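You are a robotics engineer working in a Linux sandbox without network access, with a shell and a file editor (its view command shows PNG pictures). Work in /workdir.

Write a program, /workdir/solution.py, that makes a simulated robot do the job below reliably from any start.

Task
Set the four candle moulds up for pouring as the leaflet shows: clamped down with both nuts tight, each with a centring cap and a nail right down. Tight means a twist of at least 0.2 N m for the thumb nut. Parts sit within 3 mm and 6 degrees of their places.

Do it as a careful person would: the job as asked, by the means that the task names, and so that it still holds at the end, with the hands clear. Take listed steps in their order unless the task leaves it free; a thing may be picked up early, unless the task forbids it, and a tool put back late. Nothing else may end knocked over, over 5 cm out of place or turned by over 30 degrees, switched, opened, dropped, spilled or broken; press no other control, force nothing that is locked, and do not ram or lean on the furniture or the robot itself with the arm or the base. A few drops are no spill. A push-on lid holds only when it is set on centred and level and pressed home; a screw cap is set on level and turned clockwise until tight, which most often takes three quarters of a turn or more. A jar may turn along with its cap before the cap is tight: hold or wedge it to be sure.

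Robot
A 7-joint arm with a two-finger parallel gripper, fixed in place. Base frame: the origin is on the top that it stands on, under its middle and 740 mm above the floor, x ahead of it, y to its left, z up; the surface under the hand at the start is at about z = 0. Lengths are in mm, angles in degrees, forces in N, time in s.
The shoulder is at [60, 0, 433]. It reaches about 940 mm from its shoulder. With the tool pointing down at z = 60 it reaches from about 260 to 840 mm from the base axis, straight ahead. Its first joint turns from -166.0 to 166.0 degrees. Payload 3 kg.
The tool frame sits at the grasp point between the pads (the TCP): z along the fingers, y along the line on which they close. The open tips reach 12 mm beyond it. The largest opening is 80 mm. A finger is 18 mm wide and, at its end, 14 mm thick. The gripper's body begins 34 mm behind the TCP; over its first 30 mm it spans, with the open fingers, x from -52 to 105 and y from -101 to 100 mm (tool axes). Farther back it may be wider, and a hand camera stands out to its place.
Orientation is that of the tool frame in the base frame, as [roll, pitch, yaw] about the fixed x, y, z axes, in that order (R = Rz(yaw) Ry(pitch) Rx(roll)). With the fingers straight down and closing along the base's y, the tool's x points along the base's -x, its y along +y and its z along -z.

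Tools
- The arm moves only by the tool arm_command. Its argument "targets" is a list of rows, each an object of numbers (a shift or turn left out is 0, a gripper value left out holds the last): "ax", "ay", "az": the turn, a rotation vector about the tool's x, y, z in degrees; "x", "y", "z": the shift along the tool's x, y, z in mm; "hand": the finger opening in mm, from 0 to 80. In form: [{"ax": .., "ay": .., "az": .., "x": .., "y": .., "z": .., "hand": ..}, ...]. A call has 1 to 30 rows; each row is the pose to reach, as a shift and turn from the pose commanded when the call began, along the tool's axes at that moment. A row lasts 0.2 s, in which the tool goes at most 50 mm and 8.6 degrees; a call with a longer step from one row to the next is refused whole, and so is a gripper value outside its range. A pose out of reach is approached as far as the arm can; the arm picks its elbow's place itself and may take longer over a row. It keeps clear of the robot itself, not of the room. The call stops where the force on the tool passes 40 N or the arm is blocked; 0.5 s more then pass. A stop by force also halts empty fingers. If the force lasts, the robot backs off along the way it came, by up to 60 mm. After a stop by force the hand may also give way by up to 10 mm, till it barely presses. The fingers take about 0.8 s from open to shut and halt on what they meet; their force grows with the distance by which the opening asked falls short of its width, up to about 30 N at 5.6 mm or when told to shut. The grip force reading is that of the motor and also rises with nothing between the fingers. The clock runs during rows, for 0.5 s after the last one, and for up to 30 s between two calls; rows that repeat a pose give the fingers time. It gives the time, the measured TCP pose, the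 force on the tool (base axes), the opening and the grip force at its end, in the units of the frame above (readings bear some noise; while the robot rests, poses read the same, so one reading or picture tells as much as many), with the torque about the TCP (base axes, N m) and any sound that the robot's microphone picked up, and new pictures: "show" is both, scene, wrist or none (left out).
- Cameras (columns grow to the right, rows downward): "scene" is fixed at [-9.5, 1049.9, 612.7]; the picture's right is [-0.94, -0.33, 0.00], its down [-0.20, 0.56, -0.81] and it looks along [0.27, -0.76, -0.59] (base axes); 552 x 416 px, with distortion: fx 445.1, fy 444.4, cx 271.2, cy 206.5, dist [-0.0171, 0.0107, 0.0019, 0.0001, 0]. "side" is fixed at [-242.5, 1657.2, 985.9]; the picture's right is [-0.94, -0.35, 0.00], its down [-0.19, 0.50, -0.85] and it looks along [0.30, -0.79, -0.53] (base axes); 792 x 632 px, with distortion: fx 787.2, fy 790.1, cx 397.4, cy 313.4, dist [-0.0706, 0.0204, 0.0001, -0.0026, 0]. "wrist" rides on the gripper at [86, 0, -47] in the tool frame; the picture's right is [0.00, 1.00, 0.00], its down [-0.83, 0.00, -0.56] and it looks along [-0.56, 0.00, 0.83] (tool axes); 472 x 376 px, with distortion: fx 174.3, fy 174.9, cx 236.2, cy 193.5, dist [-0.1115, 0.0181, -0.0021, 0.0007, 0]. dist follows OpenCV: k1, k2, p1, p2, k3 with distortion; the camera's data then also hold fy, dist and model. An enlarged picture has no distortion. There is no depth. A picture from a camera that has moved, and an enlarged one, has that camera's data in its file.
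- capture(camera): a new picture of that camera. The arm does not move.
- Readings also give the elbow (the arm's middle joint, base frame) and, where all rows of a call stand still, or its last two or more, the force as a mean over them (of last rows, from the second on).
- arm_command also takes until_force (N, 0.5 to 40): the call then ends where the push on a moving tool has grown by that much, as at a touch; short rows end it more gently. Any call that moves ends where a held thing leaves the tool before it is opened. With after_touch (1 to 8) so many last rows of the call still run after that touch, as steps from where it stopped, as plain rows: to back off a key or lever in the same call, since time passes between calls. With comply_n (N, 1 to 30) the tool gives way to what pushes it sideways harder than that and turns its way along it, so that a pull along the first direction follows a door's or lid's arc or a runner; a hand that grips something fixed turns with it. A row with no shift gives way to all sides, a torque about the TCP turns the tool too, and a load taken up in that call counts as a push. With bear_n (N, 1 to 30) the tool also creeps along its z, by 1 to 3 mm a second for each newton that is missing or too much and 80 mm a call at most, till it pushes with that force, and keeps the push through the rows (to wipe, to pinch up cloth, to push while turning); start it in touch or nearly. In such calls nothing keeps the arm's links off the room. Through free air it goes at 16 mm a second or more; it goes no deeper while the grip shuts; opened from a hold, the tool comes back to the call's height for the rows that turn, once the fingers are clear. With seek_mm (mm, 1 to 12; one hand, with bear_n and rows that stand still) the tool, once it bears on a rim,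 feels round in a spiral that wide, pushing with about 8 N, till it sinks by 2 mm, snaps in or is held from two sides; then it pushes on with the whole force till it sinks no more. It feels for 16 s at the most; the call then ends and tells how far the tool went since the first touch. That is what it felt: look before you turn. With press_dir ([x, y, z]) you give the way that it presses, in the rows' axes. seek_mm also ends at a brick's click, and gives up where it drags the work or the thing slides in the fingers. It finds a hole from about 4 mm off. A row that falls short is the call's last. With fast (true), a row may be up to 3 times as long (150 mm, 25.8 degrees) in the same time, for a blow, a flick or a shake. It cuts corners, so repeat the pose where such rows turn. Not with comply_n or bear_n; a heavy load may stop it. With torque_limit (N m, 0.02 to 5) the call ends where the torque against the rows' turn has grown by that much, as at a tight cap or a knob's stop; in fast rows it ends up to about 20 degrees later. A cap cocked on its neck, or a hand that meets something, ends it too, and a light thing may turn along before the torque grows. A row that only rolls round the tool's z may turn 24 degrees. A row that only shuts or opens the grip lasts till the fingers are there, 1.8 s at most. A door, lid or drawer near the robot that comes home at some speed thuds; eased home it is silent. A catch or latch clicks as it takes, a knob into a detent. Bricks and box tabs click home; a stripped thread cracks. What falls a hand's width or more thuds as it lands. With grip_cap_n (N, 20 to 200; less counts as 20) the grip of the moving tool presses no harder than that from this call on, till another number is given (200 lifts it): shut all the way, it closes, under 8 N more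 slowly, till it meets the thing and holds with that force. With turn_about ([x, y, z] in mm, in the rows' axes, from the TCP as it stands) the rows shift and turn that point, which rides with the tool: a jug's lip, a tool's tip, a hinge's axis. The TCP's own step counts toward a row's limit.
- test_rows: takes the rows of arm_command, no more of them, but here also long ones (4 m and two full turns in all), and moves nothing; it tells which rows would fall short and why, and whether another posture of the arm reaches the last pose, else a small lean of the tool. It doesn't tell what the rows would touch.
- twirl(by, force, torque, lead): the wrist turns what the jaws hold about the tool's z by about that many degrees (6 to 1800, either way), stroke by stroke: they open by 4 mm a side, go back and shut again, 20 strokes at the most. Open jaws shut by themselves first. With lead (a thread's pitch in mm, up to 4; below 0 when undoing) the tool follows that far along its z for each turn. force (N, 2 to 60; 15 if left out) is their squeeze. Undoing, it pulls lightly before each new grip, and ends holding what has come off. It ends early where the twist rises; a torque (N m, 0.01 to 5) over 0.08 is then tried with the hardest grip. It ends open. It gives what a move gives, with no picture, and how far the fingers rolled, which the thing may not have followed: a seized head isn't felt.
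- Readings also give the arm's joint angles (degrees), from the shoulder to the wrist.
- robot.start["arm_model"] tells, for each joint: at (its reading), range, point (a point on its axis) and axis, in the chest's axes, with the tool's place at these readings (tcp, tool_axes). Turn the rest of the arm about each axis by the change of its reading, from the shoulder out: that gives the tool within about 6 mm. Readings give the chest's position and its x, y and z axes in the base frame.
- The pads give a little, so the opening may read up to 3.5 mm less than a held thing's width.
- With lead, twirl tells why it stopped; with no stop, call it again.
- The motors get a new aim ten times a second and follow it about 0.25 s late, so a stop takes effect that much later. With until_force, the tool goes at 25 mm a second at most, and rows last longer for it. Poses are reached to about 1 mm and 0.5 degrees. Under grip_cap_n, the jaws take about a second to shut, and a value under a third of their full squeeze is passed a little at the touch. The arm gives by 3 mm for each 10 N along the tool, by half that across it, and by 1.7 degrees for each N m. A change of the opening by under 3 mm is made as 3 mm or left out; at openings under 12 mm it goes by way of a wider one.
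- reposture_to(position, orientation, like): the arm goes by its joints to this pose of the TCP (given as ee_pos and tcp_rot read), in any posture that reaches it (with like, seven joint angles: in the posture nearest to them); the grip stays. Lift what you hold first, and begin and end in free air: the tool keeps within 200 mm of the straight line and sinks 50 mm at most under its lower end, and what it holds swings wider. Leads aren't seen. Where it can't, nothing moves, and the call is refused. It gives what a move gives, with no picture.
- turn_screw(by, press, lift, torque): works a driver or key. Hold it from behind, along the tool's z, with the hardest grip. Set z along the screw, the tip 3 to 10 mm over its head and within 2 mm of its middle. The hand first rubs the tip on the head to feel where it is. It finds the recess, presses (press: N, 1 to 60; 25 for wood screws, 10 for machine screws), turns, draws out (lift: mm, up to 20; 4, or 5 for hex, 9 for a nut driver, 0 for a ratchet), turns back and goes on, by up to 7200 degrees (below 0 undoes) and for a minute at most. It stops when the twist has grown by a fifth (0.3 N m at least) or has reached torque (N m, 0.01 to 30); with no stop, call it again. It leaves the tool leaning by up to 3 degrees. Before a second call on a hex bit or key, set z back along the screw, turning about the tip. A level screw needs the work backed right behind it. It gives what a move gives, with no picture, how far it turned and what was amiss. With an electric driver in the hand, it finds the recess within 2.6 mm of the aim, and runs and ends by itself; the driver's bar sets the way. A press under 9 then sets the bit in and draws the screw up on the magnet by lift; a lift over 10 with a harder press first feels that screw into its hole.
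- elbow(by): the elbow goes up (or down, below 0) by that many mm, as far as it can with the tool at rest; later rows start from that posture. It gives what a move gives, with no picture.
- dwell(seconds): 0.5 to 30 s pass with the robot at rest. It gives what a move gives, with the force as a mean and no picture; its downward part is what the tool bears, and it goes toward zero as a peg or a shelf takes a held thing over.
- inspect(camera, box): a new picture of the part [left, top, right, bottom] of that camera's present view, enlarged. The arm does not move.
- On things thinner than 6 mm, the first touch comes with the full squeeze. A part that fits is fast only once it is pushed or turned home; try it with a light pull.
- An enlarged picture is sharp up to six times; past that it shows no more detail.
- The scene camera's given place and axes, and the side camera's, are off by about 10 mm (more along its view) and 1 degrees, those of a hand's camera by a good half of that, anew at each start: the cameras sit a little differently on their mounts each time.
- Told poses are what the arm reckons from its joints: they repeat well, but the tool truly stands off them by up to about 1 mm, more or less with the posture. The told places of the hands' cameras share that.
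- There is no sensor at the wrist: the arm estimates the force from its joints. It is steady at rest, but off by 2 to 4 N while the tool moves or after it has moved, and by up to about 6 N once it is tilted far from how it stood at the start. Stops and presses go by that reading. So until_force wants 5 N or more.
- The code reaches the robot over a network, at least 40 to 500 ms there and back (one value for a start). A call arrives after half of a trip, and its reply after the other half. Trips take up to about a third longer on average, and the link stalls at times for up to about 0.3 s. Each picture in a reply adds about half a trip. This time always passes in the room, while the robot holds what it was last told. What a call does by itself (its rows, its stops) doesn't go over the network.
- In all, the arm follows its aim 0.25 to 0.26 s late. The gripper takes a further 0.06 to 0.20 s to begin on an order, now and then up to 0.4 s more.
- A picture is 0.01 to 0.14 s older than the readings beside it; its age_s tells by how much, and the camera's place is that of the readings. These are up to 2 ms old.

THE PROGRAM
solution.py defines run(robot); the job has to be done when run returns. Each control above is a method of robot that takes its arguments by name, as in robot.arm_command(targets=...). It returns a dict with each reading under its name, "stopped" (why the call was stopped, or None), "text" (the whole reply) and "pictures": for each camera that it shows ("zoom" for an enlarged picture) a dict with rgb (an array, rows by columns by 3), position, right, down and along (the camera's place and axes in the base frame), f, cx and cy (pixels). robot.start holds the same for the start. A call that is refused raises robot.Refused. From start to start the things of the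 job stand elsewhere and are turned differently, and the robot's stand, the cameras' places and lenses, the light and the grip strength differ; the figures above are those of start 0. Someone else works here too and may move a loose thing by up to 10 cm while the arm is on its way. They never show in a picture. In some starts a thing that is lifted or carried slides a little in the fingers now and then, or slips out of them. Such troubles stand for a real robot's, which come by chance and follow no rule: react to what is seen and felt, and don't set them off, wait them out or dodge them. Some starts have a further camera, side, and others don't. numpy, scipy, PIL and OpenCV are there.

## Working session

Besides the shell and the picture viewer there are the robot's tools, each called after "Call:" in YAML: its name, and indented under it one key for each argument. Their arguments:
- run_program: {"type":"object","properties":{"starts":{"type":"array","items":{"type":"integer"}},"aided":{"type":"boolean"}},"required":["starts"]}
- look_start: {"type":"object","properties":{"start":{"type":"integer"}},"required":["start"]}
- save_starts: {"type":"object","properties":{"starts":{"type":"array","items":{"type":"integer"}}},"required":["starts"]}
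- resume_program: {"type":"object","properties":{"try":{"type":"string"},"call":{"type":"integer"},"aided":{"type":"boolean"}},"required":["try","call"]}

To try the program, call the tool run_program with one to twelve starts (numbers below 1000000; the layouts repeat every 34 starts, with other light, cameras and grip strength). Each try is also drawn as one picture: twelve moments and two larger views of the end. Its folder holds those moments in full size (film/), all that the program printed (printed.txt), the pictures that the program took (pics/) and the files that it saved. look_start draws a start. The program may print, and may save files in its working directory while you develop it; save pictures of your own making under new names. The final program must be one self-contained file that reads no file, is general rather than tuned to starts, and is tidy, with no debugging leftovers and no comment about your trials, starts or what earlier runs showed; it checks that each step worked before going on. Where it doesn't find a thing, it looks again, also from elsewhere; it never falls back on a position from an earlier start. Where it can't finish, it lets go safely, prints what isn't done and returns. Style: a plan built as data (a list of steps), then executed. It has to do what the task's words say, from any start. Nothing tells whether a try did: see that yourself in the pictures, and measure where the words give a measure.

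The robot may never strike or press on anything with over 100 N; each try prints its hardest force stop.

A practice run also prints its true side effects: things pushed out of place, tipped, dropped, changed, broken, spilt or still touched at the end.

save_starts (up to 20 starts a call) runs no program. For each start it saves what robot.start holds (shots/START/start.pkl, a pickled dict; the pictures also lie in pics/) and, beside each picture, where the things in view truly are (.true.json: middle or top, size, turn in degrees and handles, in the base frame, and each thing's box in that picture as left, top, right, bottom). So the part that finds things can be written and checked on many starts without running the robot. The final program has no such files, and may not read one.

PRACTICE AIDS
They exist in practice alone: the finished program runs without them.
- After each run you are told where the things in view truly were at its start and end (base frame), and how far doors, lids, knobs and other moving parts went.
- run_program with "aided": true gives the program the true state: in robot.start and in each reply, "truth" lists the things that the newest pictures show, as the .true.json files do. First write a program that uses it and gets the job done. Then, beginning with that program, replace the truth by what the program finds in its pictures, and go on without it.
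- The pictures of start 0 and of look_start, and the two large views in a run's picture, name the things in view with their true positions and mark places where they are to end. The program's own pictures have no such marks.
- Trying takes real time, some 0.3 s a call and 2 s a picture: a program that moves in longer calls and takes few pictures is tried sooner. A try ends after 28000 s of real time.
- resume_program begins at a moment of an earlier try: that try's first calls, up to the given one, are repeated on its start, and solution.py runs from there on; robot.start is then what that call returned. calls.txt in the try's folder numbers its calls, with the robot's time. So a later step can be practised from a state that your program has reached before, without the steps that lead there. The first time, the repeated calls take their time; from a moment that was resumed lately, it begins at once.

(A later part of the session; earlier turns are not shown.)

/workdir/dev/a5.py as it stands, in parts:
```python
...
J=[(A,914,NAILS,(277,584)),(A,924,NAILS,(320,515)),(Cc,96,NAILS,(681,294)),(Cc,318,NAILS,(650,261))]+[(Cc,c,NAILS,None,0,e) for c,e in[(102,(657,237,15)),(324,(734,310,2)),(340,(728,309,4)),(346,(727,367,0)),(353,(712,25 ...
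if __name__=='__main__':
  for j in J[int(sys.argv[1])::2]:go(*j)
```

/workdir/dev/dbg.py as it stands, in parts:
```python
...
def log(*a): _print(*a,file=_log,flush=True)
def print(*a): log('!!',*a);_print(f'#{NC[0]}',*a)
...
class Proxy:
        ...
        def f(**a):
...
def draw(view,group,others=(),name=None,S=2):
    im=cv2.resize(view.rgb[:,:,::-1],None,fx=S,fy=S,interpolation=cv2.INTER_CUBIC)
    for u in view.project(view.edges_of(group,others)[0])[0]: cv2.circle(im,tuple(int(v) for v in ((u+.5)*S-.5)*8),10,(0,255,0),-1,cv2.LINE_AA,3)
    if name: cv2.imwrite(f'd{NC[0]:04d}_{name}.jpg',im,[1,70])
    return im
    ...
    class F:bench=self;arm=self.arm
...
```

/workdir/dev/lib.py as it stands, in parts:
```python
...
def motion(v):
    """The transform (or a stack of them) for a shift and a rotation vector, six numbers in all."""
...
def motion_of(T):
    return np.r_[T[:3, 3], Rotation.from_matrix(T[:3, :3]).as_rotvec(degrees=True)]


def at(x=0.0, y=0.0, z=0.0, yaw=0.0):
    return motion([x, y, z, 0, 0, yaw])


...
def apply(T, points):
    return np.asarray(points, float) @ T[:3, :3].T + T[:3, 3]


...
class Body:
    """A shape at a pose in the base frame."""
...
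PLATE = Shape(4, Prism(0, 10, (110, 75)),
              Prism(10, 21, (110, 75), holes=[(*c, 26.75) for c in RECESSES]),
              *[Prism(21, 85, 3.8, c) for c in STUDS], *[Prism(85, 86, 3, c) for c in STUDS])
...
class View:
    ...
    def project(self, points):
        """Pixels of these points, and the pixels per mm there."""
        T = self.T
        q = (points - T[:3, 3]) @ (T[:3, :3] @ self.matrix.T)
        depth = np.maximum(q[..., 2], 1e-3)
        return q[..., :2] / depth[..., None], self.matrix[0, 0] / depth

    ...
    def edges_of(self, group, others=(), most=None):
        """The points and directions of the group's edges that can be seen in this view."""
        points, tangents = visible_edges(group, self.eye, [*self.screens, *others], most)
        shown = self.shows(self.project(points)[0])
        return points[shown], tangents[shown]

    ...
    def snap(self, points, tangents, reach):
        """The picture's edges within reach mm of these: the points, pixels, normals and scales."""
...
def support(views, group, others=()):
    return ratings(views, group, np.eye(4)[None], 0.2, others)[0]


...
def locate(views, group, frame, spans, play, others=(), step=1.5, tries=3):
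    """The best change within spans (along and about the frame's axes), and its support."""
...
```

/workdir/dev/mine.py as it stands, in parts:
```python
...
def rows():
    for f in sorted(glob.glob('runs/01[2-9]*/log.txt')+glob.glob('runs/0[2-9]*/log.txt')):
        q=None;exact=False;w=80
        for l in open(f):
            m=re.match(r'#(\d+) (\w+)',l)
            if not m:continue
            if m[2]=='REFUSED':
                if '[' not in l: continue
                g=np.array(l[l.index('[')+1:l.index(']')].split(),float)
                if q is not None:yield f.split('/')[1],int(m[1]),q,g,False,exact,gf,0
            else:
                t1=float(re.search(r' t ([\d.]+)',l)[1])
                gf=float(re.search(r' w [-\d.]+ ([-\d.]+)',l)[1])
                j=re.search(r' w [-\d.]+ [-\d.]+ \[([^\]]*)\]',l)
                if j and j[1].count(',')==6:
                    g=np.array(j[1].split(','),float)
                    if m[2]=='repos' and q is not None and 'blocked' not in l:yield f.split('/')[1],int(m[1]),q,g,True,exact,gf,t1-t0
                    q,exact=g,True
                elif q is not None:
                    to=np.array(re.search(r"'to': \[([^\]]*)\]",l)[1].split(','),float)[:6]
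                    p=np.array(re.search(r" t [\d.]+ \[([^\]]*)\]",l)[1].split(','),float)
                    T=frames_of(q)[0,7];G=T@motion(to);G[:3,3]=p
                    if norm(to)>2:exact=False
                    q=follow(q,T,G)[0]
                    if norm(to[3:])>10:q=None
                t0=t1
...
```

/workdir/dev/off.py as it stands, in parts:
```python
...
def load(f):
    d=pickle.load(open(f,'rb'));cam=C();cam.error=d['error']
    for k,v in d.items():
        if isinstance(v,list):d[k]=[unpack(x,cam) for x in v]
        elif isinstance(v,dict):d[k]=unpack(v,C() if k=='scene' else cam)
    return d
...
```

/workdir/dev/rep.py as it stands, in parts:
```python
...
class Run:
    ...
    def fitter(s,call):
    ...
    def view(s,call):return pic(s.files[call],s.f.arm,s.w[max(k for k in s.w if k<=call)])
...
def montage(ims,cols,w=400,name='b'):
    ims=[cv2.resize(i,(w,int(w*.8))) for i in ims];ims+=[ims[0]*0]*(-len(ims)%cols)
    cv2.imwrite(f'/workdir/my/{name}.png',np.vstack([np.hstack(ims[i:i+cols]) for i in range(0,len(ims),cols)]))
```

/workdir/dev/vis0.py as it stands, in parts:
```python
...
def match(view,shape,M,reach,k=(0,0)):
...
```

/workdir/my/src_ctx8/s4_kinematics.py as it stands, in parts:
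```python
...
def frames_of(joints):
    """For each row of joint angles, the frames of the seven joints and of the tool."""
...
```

```bash
cd /workdir && export OMP_NUM_THREADS=1 OPENBLAS_NUM_THREADS=1 && cat > dev/c1.py <<'E'
from rep import *
r=Run('024_start152');f=r.fitter(0);b=f.bench
print(list(r.files)[:40])
cs=[5,8,11,13,15,17,19,25,31,37]
V=[r.view(c) for c in cs]
f.arm.camera.error=motion([-3.12,-2.47,10.69,-0.18,0.16,0.44]);b.plate=Body(PLATE,at(253.4,262.1,0,84.5))
print([round(support([v],[b.plate],b.fixtures),2) for v in V])
montage([draw(v,[b.plate],b.fixtures) for v in V[3:]],3,560)
for v in V:
    ch,s=locate([v],[b.plate],b.plate.T,[6,6,6,0,0,1],[3,3,3,1,1,1],b.fixtures)
    print(round(s,2),motion_of(inv(b.plate.T)@ch@b.plate.T))
E
cd dev && python3 c1.py; grep -i -m3 "plate" ../runs/024_start152/*.txt | head
```

```text
[2, 4, 5, 7, 8, 10, 11, 13, 15, 17, 19, 20, 21, 22, 23, 25, 26, 27, 28, 29, 31, 32, 33, 34, 35, 37, 38, 39, 40, 41, 43, 45, 46, 48, 49, 51, 52, 54, 56, 58]
[np.float64(0.89), np.float64(0.92), np.float64(0.84), np.float64(0.36), np.float64(0.21), np.float64(0.36), np.float64(0.75), np.float64(0.65), np.float64(0.66), np.float64(0.23)]
0.9 [-0.06 -0.12 -0.55 -0.14  0.29 -0.05]
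0.92 [ 0.03 -0.16  0.3  -0.23  0.06  0.03]
0.84 [-0.1  -0.04  0.04 -0.12  0.16  0.01]
0.77 [1.23 1.24 0.63 0.06 0.03 0.12]
0.86 [ 2.45  2.81 -0.17  0.16 -0.06  0.12]
0.88 [ 2.73  1.53 -0.57  0.27  0.07  0.09]
0.85 [ 0.41  0.29  1.03 -0.07  0.44 -0.03]
0.85 [-0.02  0.62  0.77 -0.21  0.22  0.01]
0.69 [ 0.24  0.3  -0.81 -0.08  0.13  0.04]
0.81 [1.17 2.84 0.21 0.34 0.04 0.17]
../runs/024_start152/log.txt:   sightings PLATE 3s 0.84 [267 271] 84; 0.35 [403 522] 89; 0.32 [267  -3] 88;
../runs/024_start152/log.txt:   sightings PLATE 0s 0.88 [252 267] 84; 0.38 [259 341] 84; 0.37 [245 194] 84;
../runs/024_start152/log.txt:   sightings PLATE 0s 0.91 [251 261] 84; 0.39 [258 334] 84; 0.29 [242 187] 82;
../runs/024_start152/printed.txt:#41 find the parts: the pictures of the cooling plate don't agree
../runs/024_start152/printed.txt:#82 find the parts: the pictures of the cooling plate don't agree
../runs/024_start152/printed.txt:#123 find the parts: the pictures of the cooling plate don't agree
```

View /workdir/my/b.png

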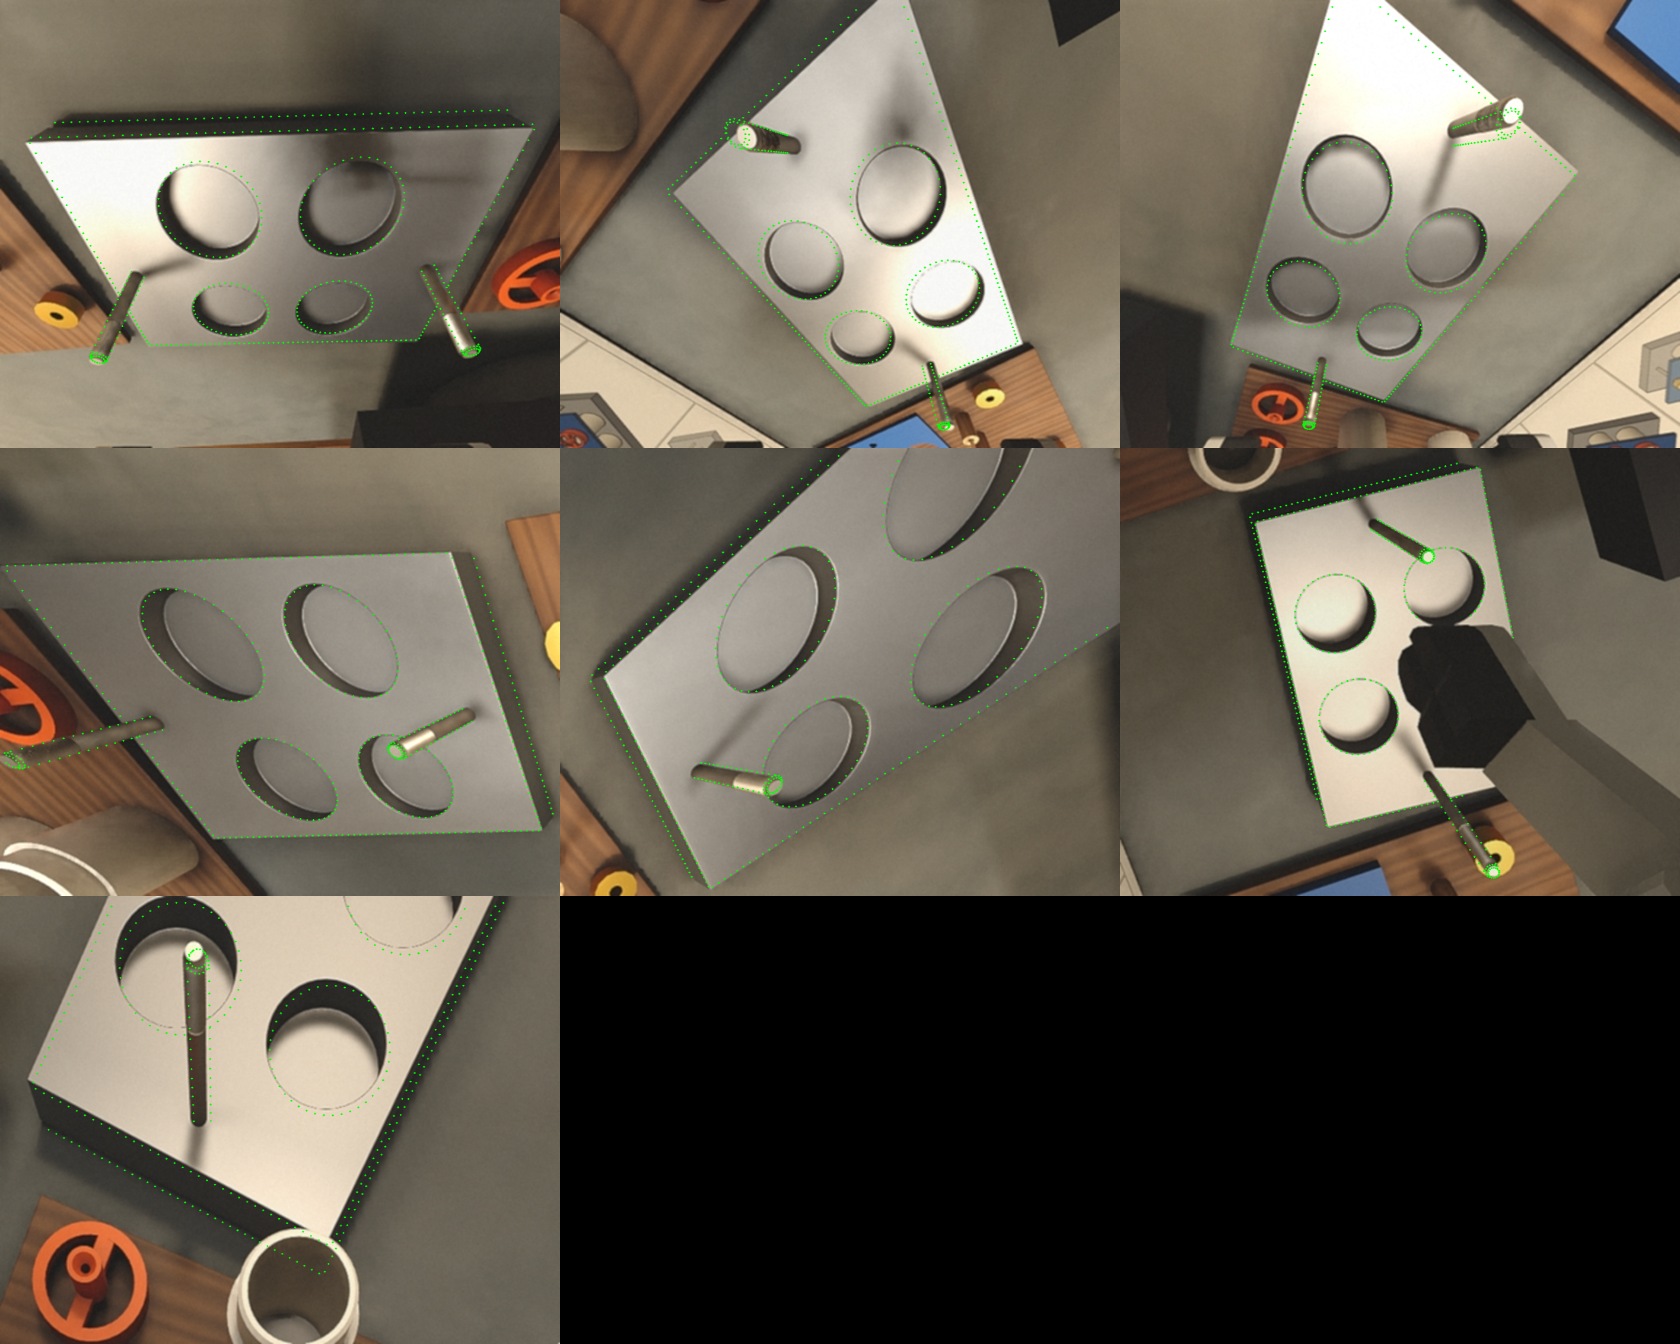

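```bash
cd /workdir && cat src/s4_kinematics.py | head -60; export OMP_NUM_THREADS=1 OPENBLAS_NUM_THREADS=1 && cat > dev/c2.py <<'E'
from rep import *
def joints_of(r):
    J={}
    for l in open(r.dir+'/log.txt'):
        m=re.match(r'#(\d+) .* w \S+ \S+ \[([-0-9, ]+)\]',l)
        if m:J[int(m[1])]=np.array(eval(m[2]),float)
    return J
def get(name):
    r=Run(name);f=r.fitter(0);b=f.bench;J=joints_of(r)
    L=open(r.dir+'/log.txt').read().split('\n');c=[l for l in L if l.startswith('   cal')][0]
    a=[np.array(x.split(),float) for x in re.findall(r'\[([^\]]*)\]',c)]
    f.arm.camera.error=motion(a[0]);b.plate=Body(PLATE,at(*a[1][:3],a[1][5]))
    calls=list(r.files);groups=[]
    for c in calls:
        if 'zoom' not in r.files[c]:continue
        k=max(k for k in J if k<=c)
        if not groups or groups[-1][0]!=k:groups.append([k])
        groups[-1].append(c)
    groups=groups[:10]
    V=[]
    for i,g in enumerate(groups):
        v=r.view(g[2] if i<3 else g[1]);v.q=J[g[0]];V.append(v)
    return r,f,V
if __name__=='__main__':
  for name in sys.argv[1:]:
    r,f,V=get(name);b=f.bench;cam=f.arm.camera;M=[]
    for v in V:
        ch,s=locate([v],[b.plate],b.plate.T,[6,6,6,0,0,1],[3,3,3,1,1,1],b.fixtures);T=ch@b.plate.T
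        p,t=v.edges_of([Body(PLATE,T)],b.fixtures)
        if len(p)<10:continue
        p,px,n,sc=v.snap(p,t,.4);M.append((v,v.told,apply(inv(T),p),px,n/(.3+.1*sc[:,None]),sc))
    e0,P0=cam.error,b.plate.T
    for mode in('none','joint','view','lens','joint+lens'):
        def res(x,raw=False):
            cam.error=motion(x[:6]);T=P0@at(x[6],x[7],0,x[8]);out=[]
            for i,(v,told,p,px,w,sc) in enumerate(M):
                v.told=told
                if 'joint' in mode:F=frames_of([v.q+np.r_[x[9:15],0],v.q])[:,7];v.told=F[0]@inv(F[1])@told
                if mode=='view':v.told=told@motion(x[9+6*i:15+6*i]*[4,4,4,1,1,1])
                u=v.project(apply(T,p))[0]
                if 'lens' in mode:u=v.matrix[:2,2]+(u-v.matrix[:2,2])*(1+x[15]/20)
                out.append(((u-px)*w).sum(1));v.told=told
            if raw:return np.array([np.median(abs(o)) for o in out])
            return np.concatenate(out+[x[9:]*15])
        x=np.zeros(9+(60 if mode=='view' else 7));x[:6]=motion_of(e0)
        x=least_squares(res,x,loss='soft_l1').x;x=least_squares(res,x,loss='cauchy').x
        print(name,mode,x[:6],x[6:9],x[9:16],res(x,1))
E
cd dev && python3 c2.py 024_start152 024_start154 024_start156 024_start157 024_start144
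```

```text
# -------------------------------------------------------------------------------------- kinematics

SHOULDER = np.array([60.0, 0.0, 433.0])
UPPER_ARM, ELBOW_OFFSET, FOREARM, WRIST_OFFSET, TOOL_LENGTH = 316, 82.5, 384, 88, 207.1
LINKS = [SHOULDER, (0, 0, 0), (0, 0, UPPER_ARM), (ELBOW_OFFSET, 0, 0), (-ELBOW_OFFSET, 0, FOREARM),
         (0, 0, 0), (-WRIST_OFFSET, 0, 0)]
LIMITS = np.array([[-164, -99, -164, 6, -164, -33, -209], [164, 99, 164, 174, 164, 179, 119]])

# Balls that cover the arm from the elbow on: joint frame (7 is the tool's), x, y, z, radius.
ARM_BALLS = np.array([(2, 0, 0, -80, 62), (3, 0, -55, 0, 60), (3, 0, 55, 0, 60),
                      (4, 0, 0, -300, 60), (4, 0, 0, -220, 60), (4, 0, 55, -150, 45),
                      (4, 0, 80, -80, 35), (4, 0, 70, 0, 55), (5, 0, 0, 0, 52),
                      (6, 0, 0, -35, 48), (6, 0, 0, 20, 48), (6, 0, 0, 70, 46),
                      (6, 0, -60, 80, 32)], float)
HAND_BALLS = np.array([(7, 0, y, z, 30) for y in (-78, -39, 0, 39, 78) for z in (-58, -92)]
                      + [(7, 98, 0, -65, 48), (7, -34, 0, -68, 27)], float)
SHOULDER_BALLS = np.array([(0, 0, 65, 0, 78), (0, 0, 0, 0, 62), (0, 0, -65, 0, 78),
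                           (0, 0, -45, -65, 70), (1, 0, 45, 65, 62)], float)
# Upright parts of the robot itself (its column, its foot, its mast): x, y, top, radius.
COLUMNS = np.array([(60, 0, 330, 66), (60, 0, 140, 74), (-20, 0, 160, 78), (-165, 165, 2000, 45)])


def frames_of(joints):
    """For each row of joint angles, the frames of the seven joints and of the tool."""
    q = np.radians(np.atleast_2d(joints))
    T, frames = np.eye(4), []
    for k, link in enumerate(LINKS):
        i, j = (2, 0) if k % 2 else (0, 1)
        turn = np.tile(pose(np.eye(3), link), (len(q), 1, 1))
        turn[:, i, i] = turn[:, j, j] = np.cos(q[:, k])
        turn[:, j, i], turn[:, i, j] = np.sin(q[:, k]), -np.sin(q[:, k])
        T = T @ turn
        frames.append(T)
    return np.stack(frames + [T @ pose(np.eye(3), TOOL_LENGTH * UP)], 1)


def room_to_limits(joints):
    return np.minimum(joints - LIMITS[0], LIMITS[1] - joints)


def postures(T):
    """Joint angles that put the tool at T, for every other degree of the last joint."""
    def dot(a, b):
        return (a * b).sum(-1, keepdims=True)

    def angle(a, b, about):
        return np.arctan2(dot(np.cross(a, b), about), dot(a, b))

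    x, y, z, position = T[:3].T
    j7, wrist_side, shoulder_side = grid(np.radians(np.arange(*LIMITS[:, 6], 2)),
                                         (-1, 1), (-1, 1)).T[..., None]
    back = np.cos(j7) * x - np.sin(j7) * y
    wrist = position - TOOL_LENGTH * z + WRIST_OFFSET * back - SHOULDER
    span, wrist = norm(wrist, axis=1, keepdims=True), unit(wrist)
    upper, fore = np.hypot([UPPER_ARM, FOREARM], ELBOW_OFFSET)
    upper_kink, fore_kink = np.arctan2(ELBOW_OFFSET, [UPPER_ARM, FOREARM])
    with np.errstate(invalid="ignore"):
        j4 = (np.pi + upper_kink + fore_kink
              - np.arccos((upper ** 2 + fore ** 2 - span ** 2) / (2 * upper * fore)))
        slant = fore_kink + np.arccos((fore ** 2 + span ** 2 - upper ** 2) / (2 * fore * span))
024_start152 none [-2.99 -4.34 10.66 -0.48  0.15  0.47] [ 0.22  0.44 -0.03] [0. 0. 0. 0. 0. 0. 0.] [1.25 1.11 0.94 1.9  7.37 5.84 1.09 0.68 0.72 4.68]
024_start152 joint [-4.47 -2.49 10.78 -0.2   0.4   0.23] [1.72 0.93 0.05] [-0.    0.06 -0.02  0.03  0.33 -0.18  0.  ] [0.62 0.71 0.42 0.88 0.48 0.67 0.65 0.73 0.55 0.72]
024_start152 view [-3.75 -2.28 10.79 -0.25  0.3   0.46] [1.47 0.78 0.05] [-0.    0.12 -0.2   0.35 -0.02 -0.05  0.04] [0.41 0.43 0.4  0.68 0.42 0.49 0.52 0.44 0.36 0.56]
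024_start152 lens [-2.88 -4.38 11.02 -0.49  0.14  0.48] [ 0.26  0.49 -0.04] [ 0.    0.    0.    0.    0.    0.   -0.03] [1.37 1.11 1.11 1.74 7.49 5.79 1.08 0.76 0.75 4.39]
024_start152 joint+lens [-4.52 -2.41 10.53 -0.19  0.42  0.21] [1.78 1.01 0.07] [-0.    0.06 -0.    0.02  0.34 -0.17  0.02] [0.63 0.74 0.44 0.92 0.47 0.58 0.58 0.72 0.48 0.66]
024_start154 none [-0.58 -1.69 -7.54  0.19  0.08  0.06] [-0.04 -0.08  0.03] [0. 0. 0. 0. 0. 0. 0.] [0.47 0.55 0.47 0.79 0.69 0.69 0.59 0.64 0.65 1.2 ]
024_start154 joint [-0.65 -1.5  -7.33  0.25  0.11  0.  ] [ 0.71 -0.38  0.12] [ 0.   -0.03  0.03 -0.05  0.03 -0.    0.  ] [0.41 0.55 0.35 0.91 0.57 0.47 0.57 0.58 0.66 1.11]
024_start154 view [-0.55 -1.19 -7.8   0.27  0.06  0.04] [-0.33  0.05  0.05] [ 0.01  0.15 -0.03 -0.01  0.   -0.04  0.19] [0.33 0.47 0.32 0.66 0.41 0.38 0.44 0.47 0.24 0.68]
024_start154 lens [-0.54 -1.6  -7.9   0.21  0.08  0.06] [-0.03 -0.09  0.03] [0.   0.   0.   0.   0.   0.   0.03] [0.52 0.54 0.53 0.81 0.72 0.61 0.55 0.6  0.65 1.18]
024_start154 joint+lens [-0.64 -1.37 -7.71  0.27  0.11 -0.02] [ 0.85 -0.33  0.15] [ 0.   -0.02  0.05 -0.06  0.04 -0.    0.04] [0.43 0.55 0.39 0.95 0.58 0.45 0.57 0.58 0.5  1.03]
024_start156 none [ 5.95  3.37 -1.77 -0.58  0.5   0.01] [-0.14  0.29  0.16] [0. 0. 0. 0. 0. 0. 0.] [0.5  0.8  0.62 0.64 0.7  0.58 0.96 0.7  0.75 1.79]
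024_start156 joint [ 5.78  3.11 -1.65 -0.64  0.54 -0.03] [0.08 0.8  0.24] [-0.    0.02  0.04 -0.03  0.05  0.09  0.  ] [0.41 0.67 0.41 0.42 0.73 0.47 0.72 0.7  0.5  0.76]
024_start156 view [ 5.77  3.52 -1.79 -0.61  0.52  0.06] [-0.48  0.85  0.15] [-0.    0.03 -0.   -0.   -0.11 -0.07 -0.  ] [0.25 0.36 0.35 0.34 0.44 0.36 0.44 0.36 0.27 0.63]
024_start156 lens [ 6.01  3.44 -1.99 -0.57  0.49  0.  ] [-0.14  0.29  0.16] [0.   0.   0.   0.   0.   0.   0.02] [0.49 0.8  0.7  0.67 0.72 0.59 0.9  0.7  0.7  1.83]
024_start156 joint+lens [ 5.83  3.25 -2.2  -0.61  0.54 -0.05] [0.21 0.88 0.28] [-0.    0.03  0.06 -0.04  0.06  0.1   0.05] [0.44 0.7  0.48 0.48 0.72 0.46 0.62 0.68 0.48 0.78]
024_start157 none [-1.96 -1.45 -4.15 -0.35 -0.25 -0.32] [ 0.06 -0.08 -0.01] [0. 0. 0. 0. 0. 0. 0.] [0.54 0.51 0.53 0.79 0.65 0.69 0.56 0.59 0.54 1.26]
024_start157 joint [-2.07 -1.15 -3.99 -0.27 -0.22 -0.39] [ 0.74 -0.27  0.07] [ 0.   -0.05  0.03 -0.02  0.04 -0.02  0.  ] [0.51 0.5  0.41 0.85 0.61 0.51 0.66 0.57 0.46 0.83]
024_start157 view [-2.06 -0.95 -4.73 -0.3  -0.23 -0.37] [0.23 0.15 0.06] [-0.01  0.04 -0.03  0.03  0.01 -0.03  0.05] [0.36 0.39 0.39 0.62 0.4  0.38 0.39 0.43 0.3  0.64]
024_start157 lens [-1.96 -1.39 -4.46 -0.34 -0.25 -0.32] [ 0.06 -0.09 -0.01] [0.   0.   0.   0.   0.   0.   0.03] [0.55 0.57 0.52 0.78 0.6  0.68 0.51 0.66 0.6  1.28]
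024_start157 joint+lens [-2.09 -1.05 -4.38 -0.25 -0.21 -0.41] [ 0.83 -0.19  0.1 ] [-0.   -0.04  0.04 -0.03  0.06 -0.02  0.03] [0.52 0.55 0.46 0.91 0.57 0.43 0.62 0.59 0.44 0.66]
024_start144 none [ -1.3   -0.47 -13.18  -0.51   0.93  -0.13] [-0.05  0.34 -0.26] [0. 0. 0. 0. 0. 0. 0.] [0.73 0.73 0.65 0.68 0.47 0.55 0.64 0.91 0.92 1.37]
024_start144 joint [ -1.53  -0.47 -13.08  -0.51   1.    -0.27] [ 0.82  0.97 -0.06] [-0.    0.03  0.11 -0.08  0.1   0.05  0.  ] [0.52 0.49 0.58 0.71 0.47 0.5  0.66 0.79 1.05 1.12]
024_start144 view [ -1.23   0.04 -13.52  -0.37   0.92  -0.23] [ 0.18  1.06 -0.16] [-0.02  0.03 -0.09  0.   -0.08 -0.08  0.07] [0.34 0.34 0.38 0.57 0.35 0.35 0.46 0.48 0.49 0.77]
024_start144 lens [ -1.3   -0.42 -13.3   -0.5    0.93  -0.13] [-0.05  0.34 -0.26] [0.   0.   0.   0.   0.   0.   0.01] [0.7  0.73 0.7  0.69 0.48 0.55 0.64 0.87 0.93 1.37]
024_start144 joint+lens [ -1.56  -0.27 -13.59  -0.47   1.01  -0.3 ] [ 0.97  1.11 -0.02] [ 0.    0.04  0.14 -0.09  0.11  0.06  0.05] [0.53 0.49 0.68 0.64 0.45 0.43 0.65 0.69 0.73 1.11]
```

```bash
cd /workdir && ls my/keep; for d in runs/0[12]*; do n=$(ls $d/pics 2>/dev/null | wc -l); [ $n -gt 50 ] && echo -n "$d:$n "; done; echo; ls runs/024_start152; for k in 16 18 20 21 8; do python3 -c "
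import json,glob
for f in glob.glob('shots/$k/pics/*scene*.true.json'):
    d=json.load(open(f));d=d if isinstance(d,list) else d.get('things',d)
    print($k,[ (t.get('middle') or t.get('top'),t.get('turn')) for t in d if 'cooling' in t['name']])
"; done; df -h /workdir | tail -1
```

```text
123
144
152
154
156
157
39
39.old
43
43.old
80
89
runs/019_start80:950 runs/019_start89:1242 runs/020_start39:66 runs/020_start43:60 runs/021_start39:570 runs/021_start43:128 runs/022_start39:456 runs/022_start43:452 runs/023_start113:328 runs/023_start114:358 runs/023_start123:66 runs/023_start47:310 runs/023_start49:338 runs/023_start63:332 runs/024_start140:336 runs/024_start141:324 runs/024_start143:334 runs/024_start144:398 runs/024_start145:382 runs/024_start146:330 runs/024_start150:386 runs/024_start152:726 runs/024_start154:346 runs/024_start155:328 runs/024_start156:462 runs/024_start157:340 
calls.txt
film
film.png
log.txt
pics
printed.txt
solution.py
states.pkl
16 [(None, None)]
18 [(None, None)]
20 [(None, None)]
21 [(None, None)]
8 [(None, None)]
/dev/vda        252G  4.5G   77G   6% /
```

```bash
cd /workdir && head -c 900 shots/16/pics/000_scene.true.json; cp -r src my/src_ctx9; cat dev/build.py; cat dev/ed.py; grep -n "told_pose\|\.aim\|camera.error\|View(" src/*.py dev/mock.py dev/drop.py
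```

```text
{"time_s": 0.0, "things": [{"name": "cooling plate", "centre": [253.0, 263.0, 43.0], "size": [220.0, 150.0, 86.0], "yaw": -96.0, "tilt": 0, "foot_top_z": [0.0, 86.0], "box": [234, 189, 314, 254]}, {"name": "single mould", "centre": [317.0, 89.0, 43.0], "size": [52.0, 52.0, 68.0], "yaw": -92.0, "tilt": 0, "foot_top_z": [9.0, 77.0], "box": [271, 174, 288, 197]}, {"name": "centring cap", "centre": [222.0, 92.0, 21.0], "size": [52.0, 52.0, 23.0], "yaw": -92.0, "tilt": 0, "foot_top_z": [9.0, 32.0], "box": [298, 192, 314, 203]}, {"name": "long nail", "centre": [274.0, 588.0, 59.0], "size": [9.0, 8.0, 100.0], "yaw": -90.0, "tilt": 1, "foot_top_z": [9.0, 109.0], "box": [212, 258, 217, 281]}, {"name": "single mould", "centre": [315.0, 7.0, 43.0], "size": [52.0, 52.0, 68.0], "yaw": -92.0, "tilt": 0, "foot_top_z": [9.0, 77.0], "box": [286, 167, 298, 184]}, {"name": "centring cap", "centre": [220.0,import glob,sys
def text(extra=(),files=None):
    return '\n\n'.join(open(f).read() for f in (files or sorted(glob.glob('/workdir/src/s*.py')))+list(extra))
if __name__=='__main__':
    open('/workdir/dev/lib.py','w').write(text())
    open('/workdir/solution.py','w').write(text(sys.argv[1:]))
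def sub(f,a,b,n=1):
    f='/workdir/'+f;s=open(f).read();assert s.count(a)>=1,(f,a);open(f,'w').write(s.replace(a,b) if n==0 else s.replace(a,b,n))
def between(f,a,b,new):
    f='/workdir/'+f;s=open(f).read();i=s.index(a);j=s.index(b,i+1) if b else len(s);open(f,'w').write(s[:i]+new+s[j:])
src/s3_vision.py:30:def told_pose(picture):
src/s3_vision.py:73:        self.told, self.camera, self.screens = told_pose(picture), camera, list(screens)
src/s3_vision.py:78:        return self.told @ self.camera.error
src/s3_vision.py:307:        error, start, matches = camera.error, plate.T, []
src/s3_vision.py:316:            camera.error, plate.T = error @ motion(x[:6]), start @ at(x[6], x[7], 0, x[8])
src/s3_vision.py:320:                + [motion_of(camera.error) / [30, 30, 30, 3, 3, 3]] * 100)
src/s6_arm.py:11:        self.camera, self.mount = self.cameras["wrist"], inv(self.T) @ told_pose(pictures["wrist"])
src/s6_arm.py:12:        self.aim = self.T
src/s6_arm.py:40:            self.aim = aim if arrived and not reply["stopped"] else self.T
src/s6_arm.py:60:        return self.call("arm_command", self.aim @ motion(steps[-1]), targets=rows, **options)
src/s6_arm.py:64:        way = motion_of(inv(self.aim) @ T)
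src/s6_arm.py:110:        return View(picture, self.cameras[name], self.screens())
src/s6_arm.py:114:        return View(reply["pictures"]["zoom"], self.camera, self.screens())
src/s6_arm.py:117:        return self.camera.box_round(apply(inv(self.T @ self.mount @ self.camera.error), points))
src/s7_bench.py:157:            self.arm.camera.error = ORIGIN
src/s8_job.py:206:                    arm.feel(raised(arm.aim, -24), 6, step=2)
```

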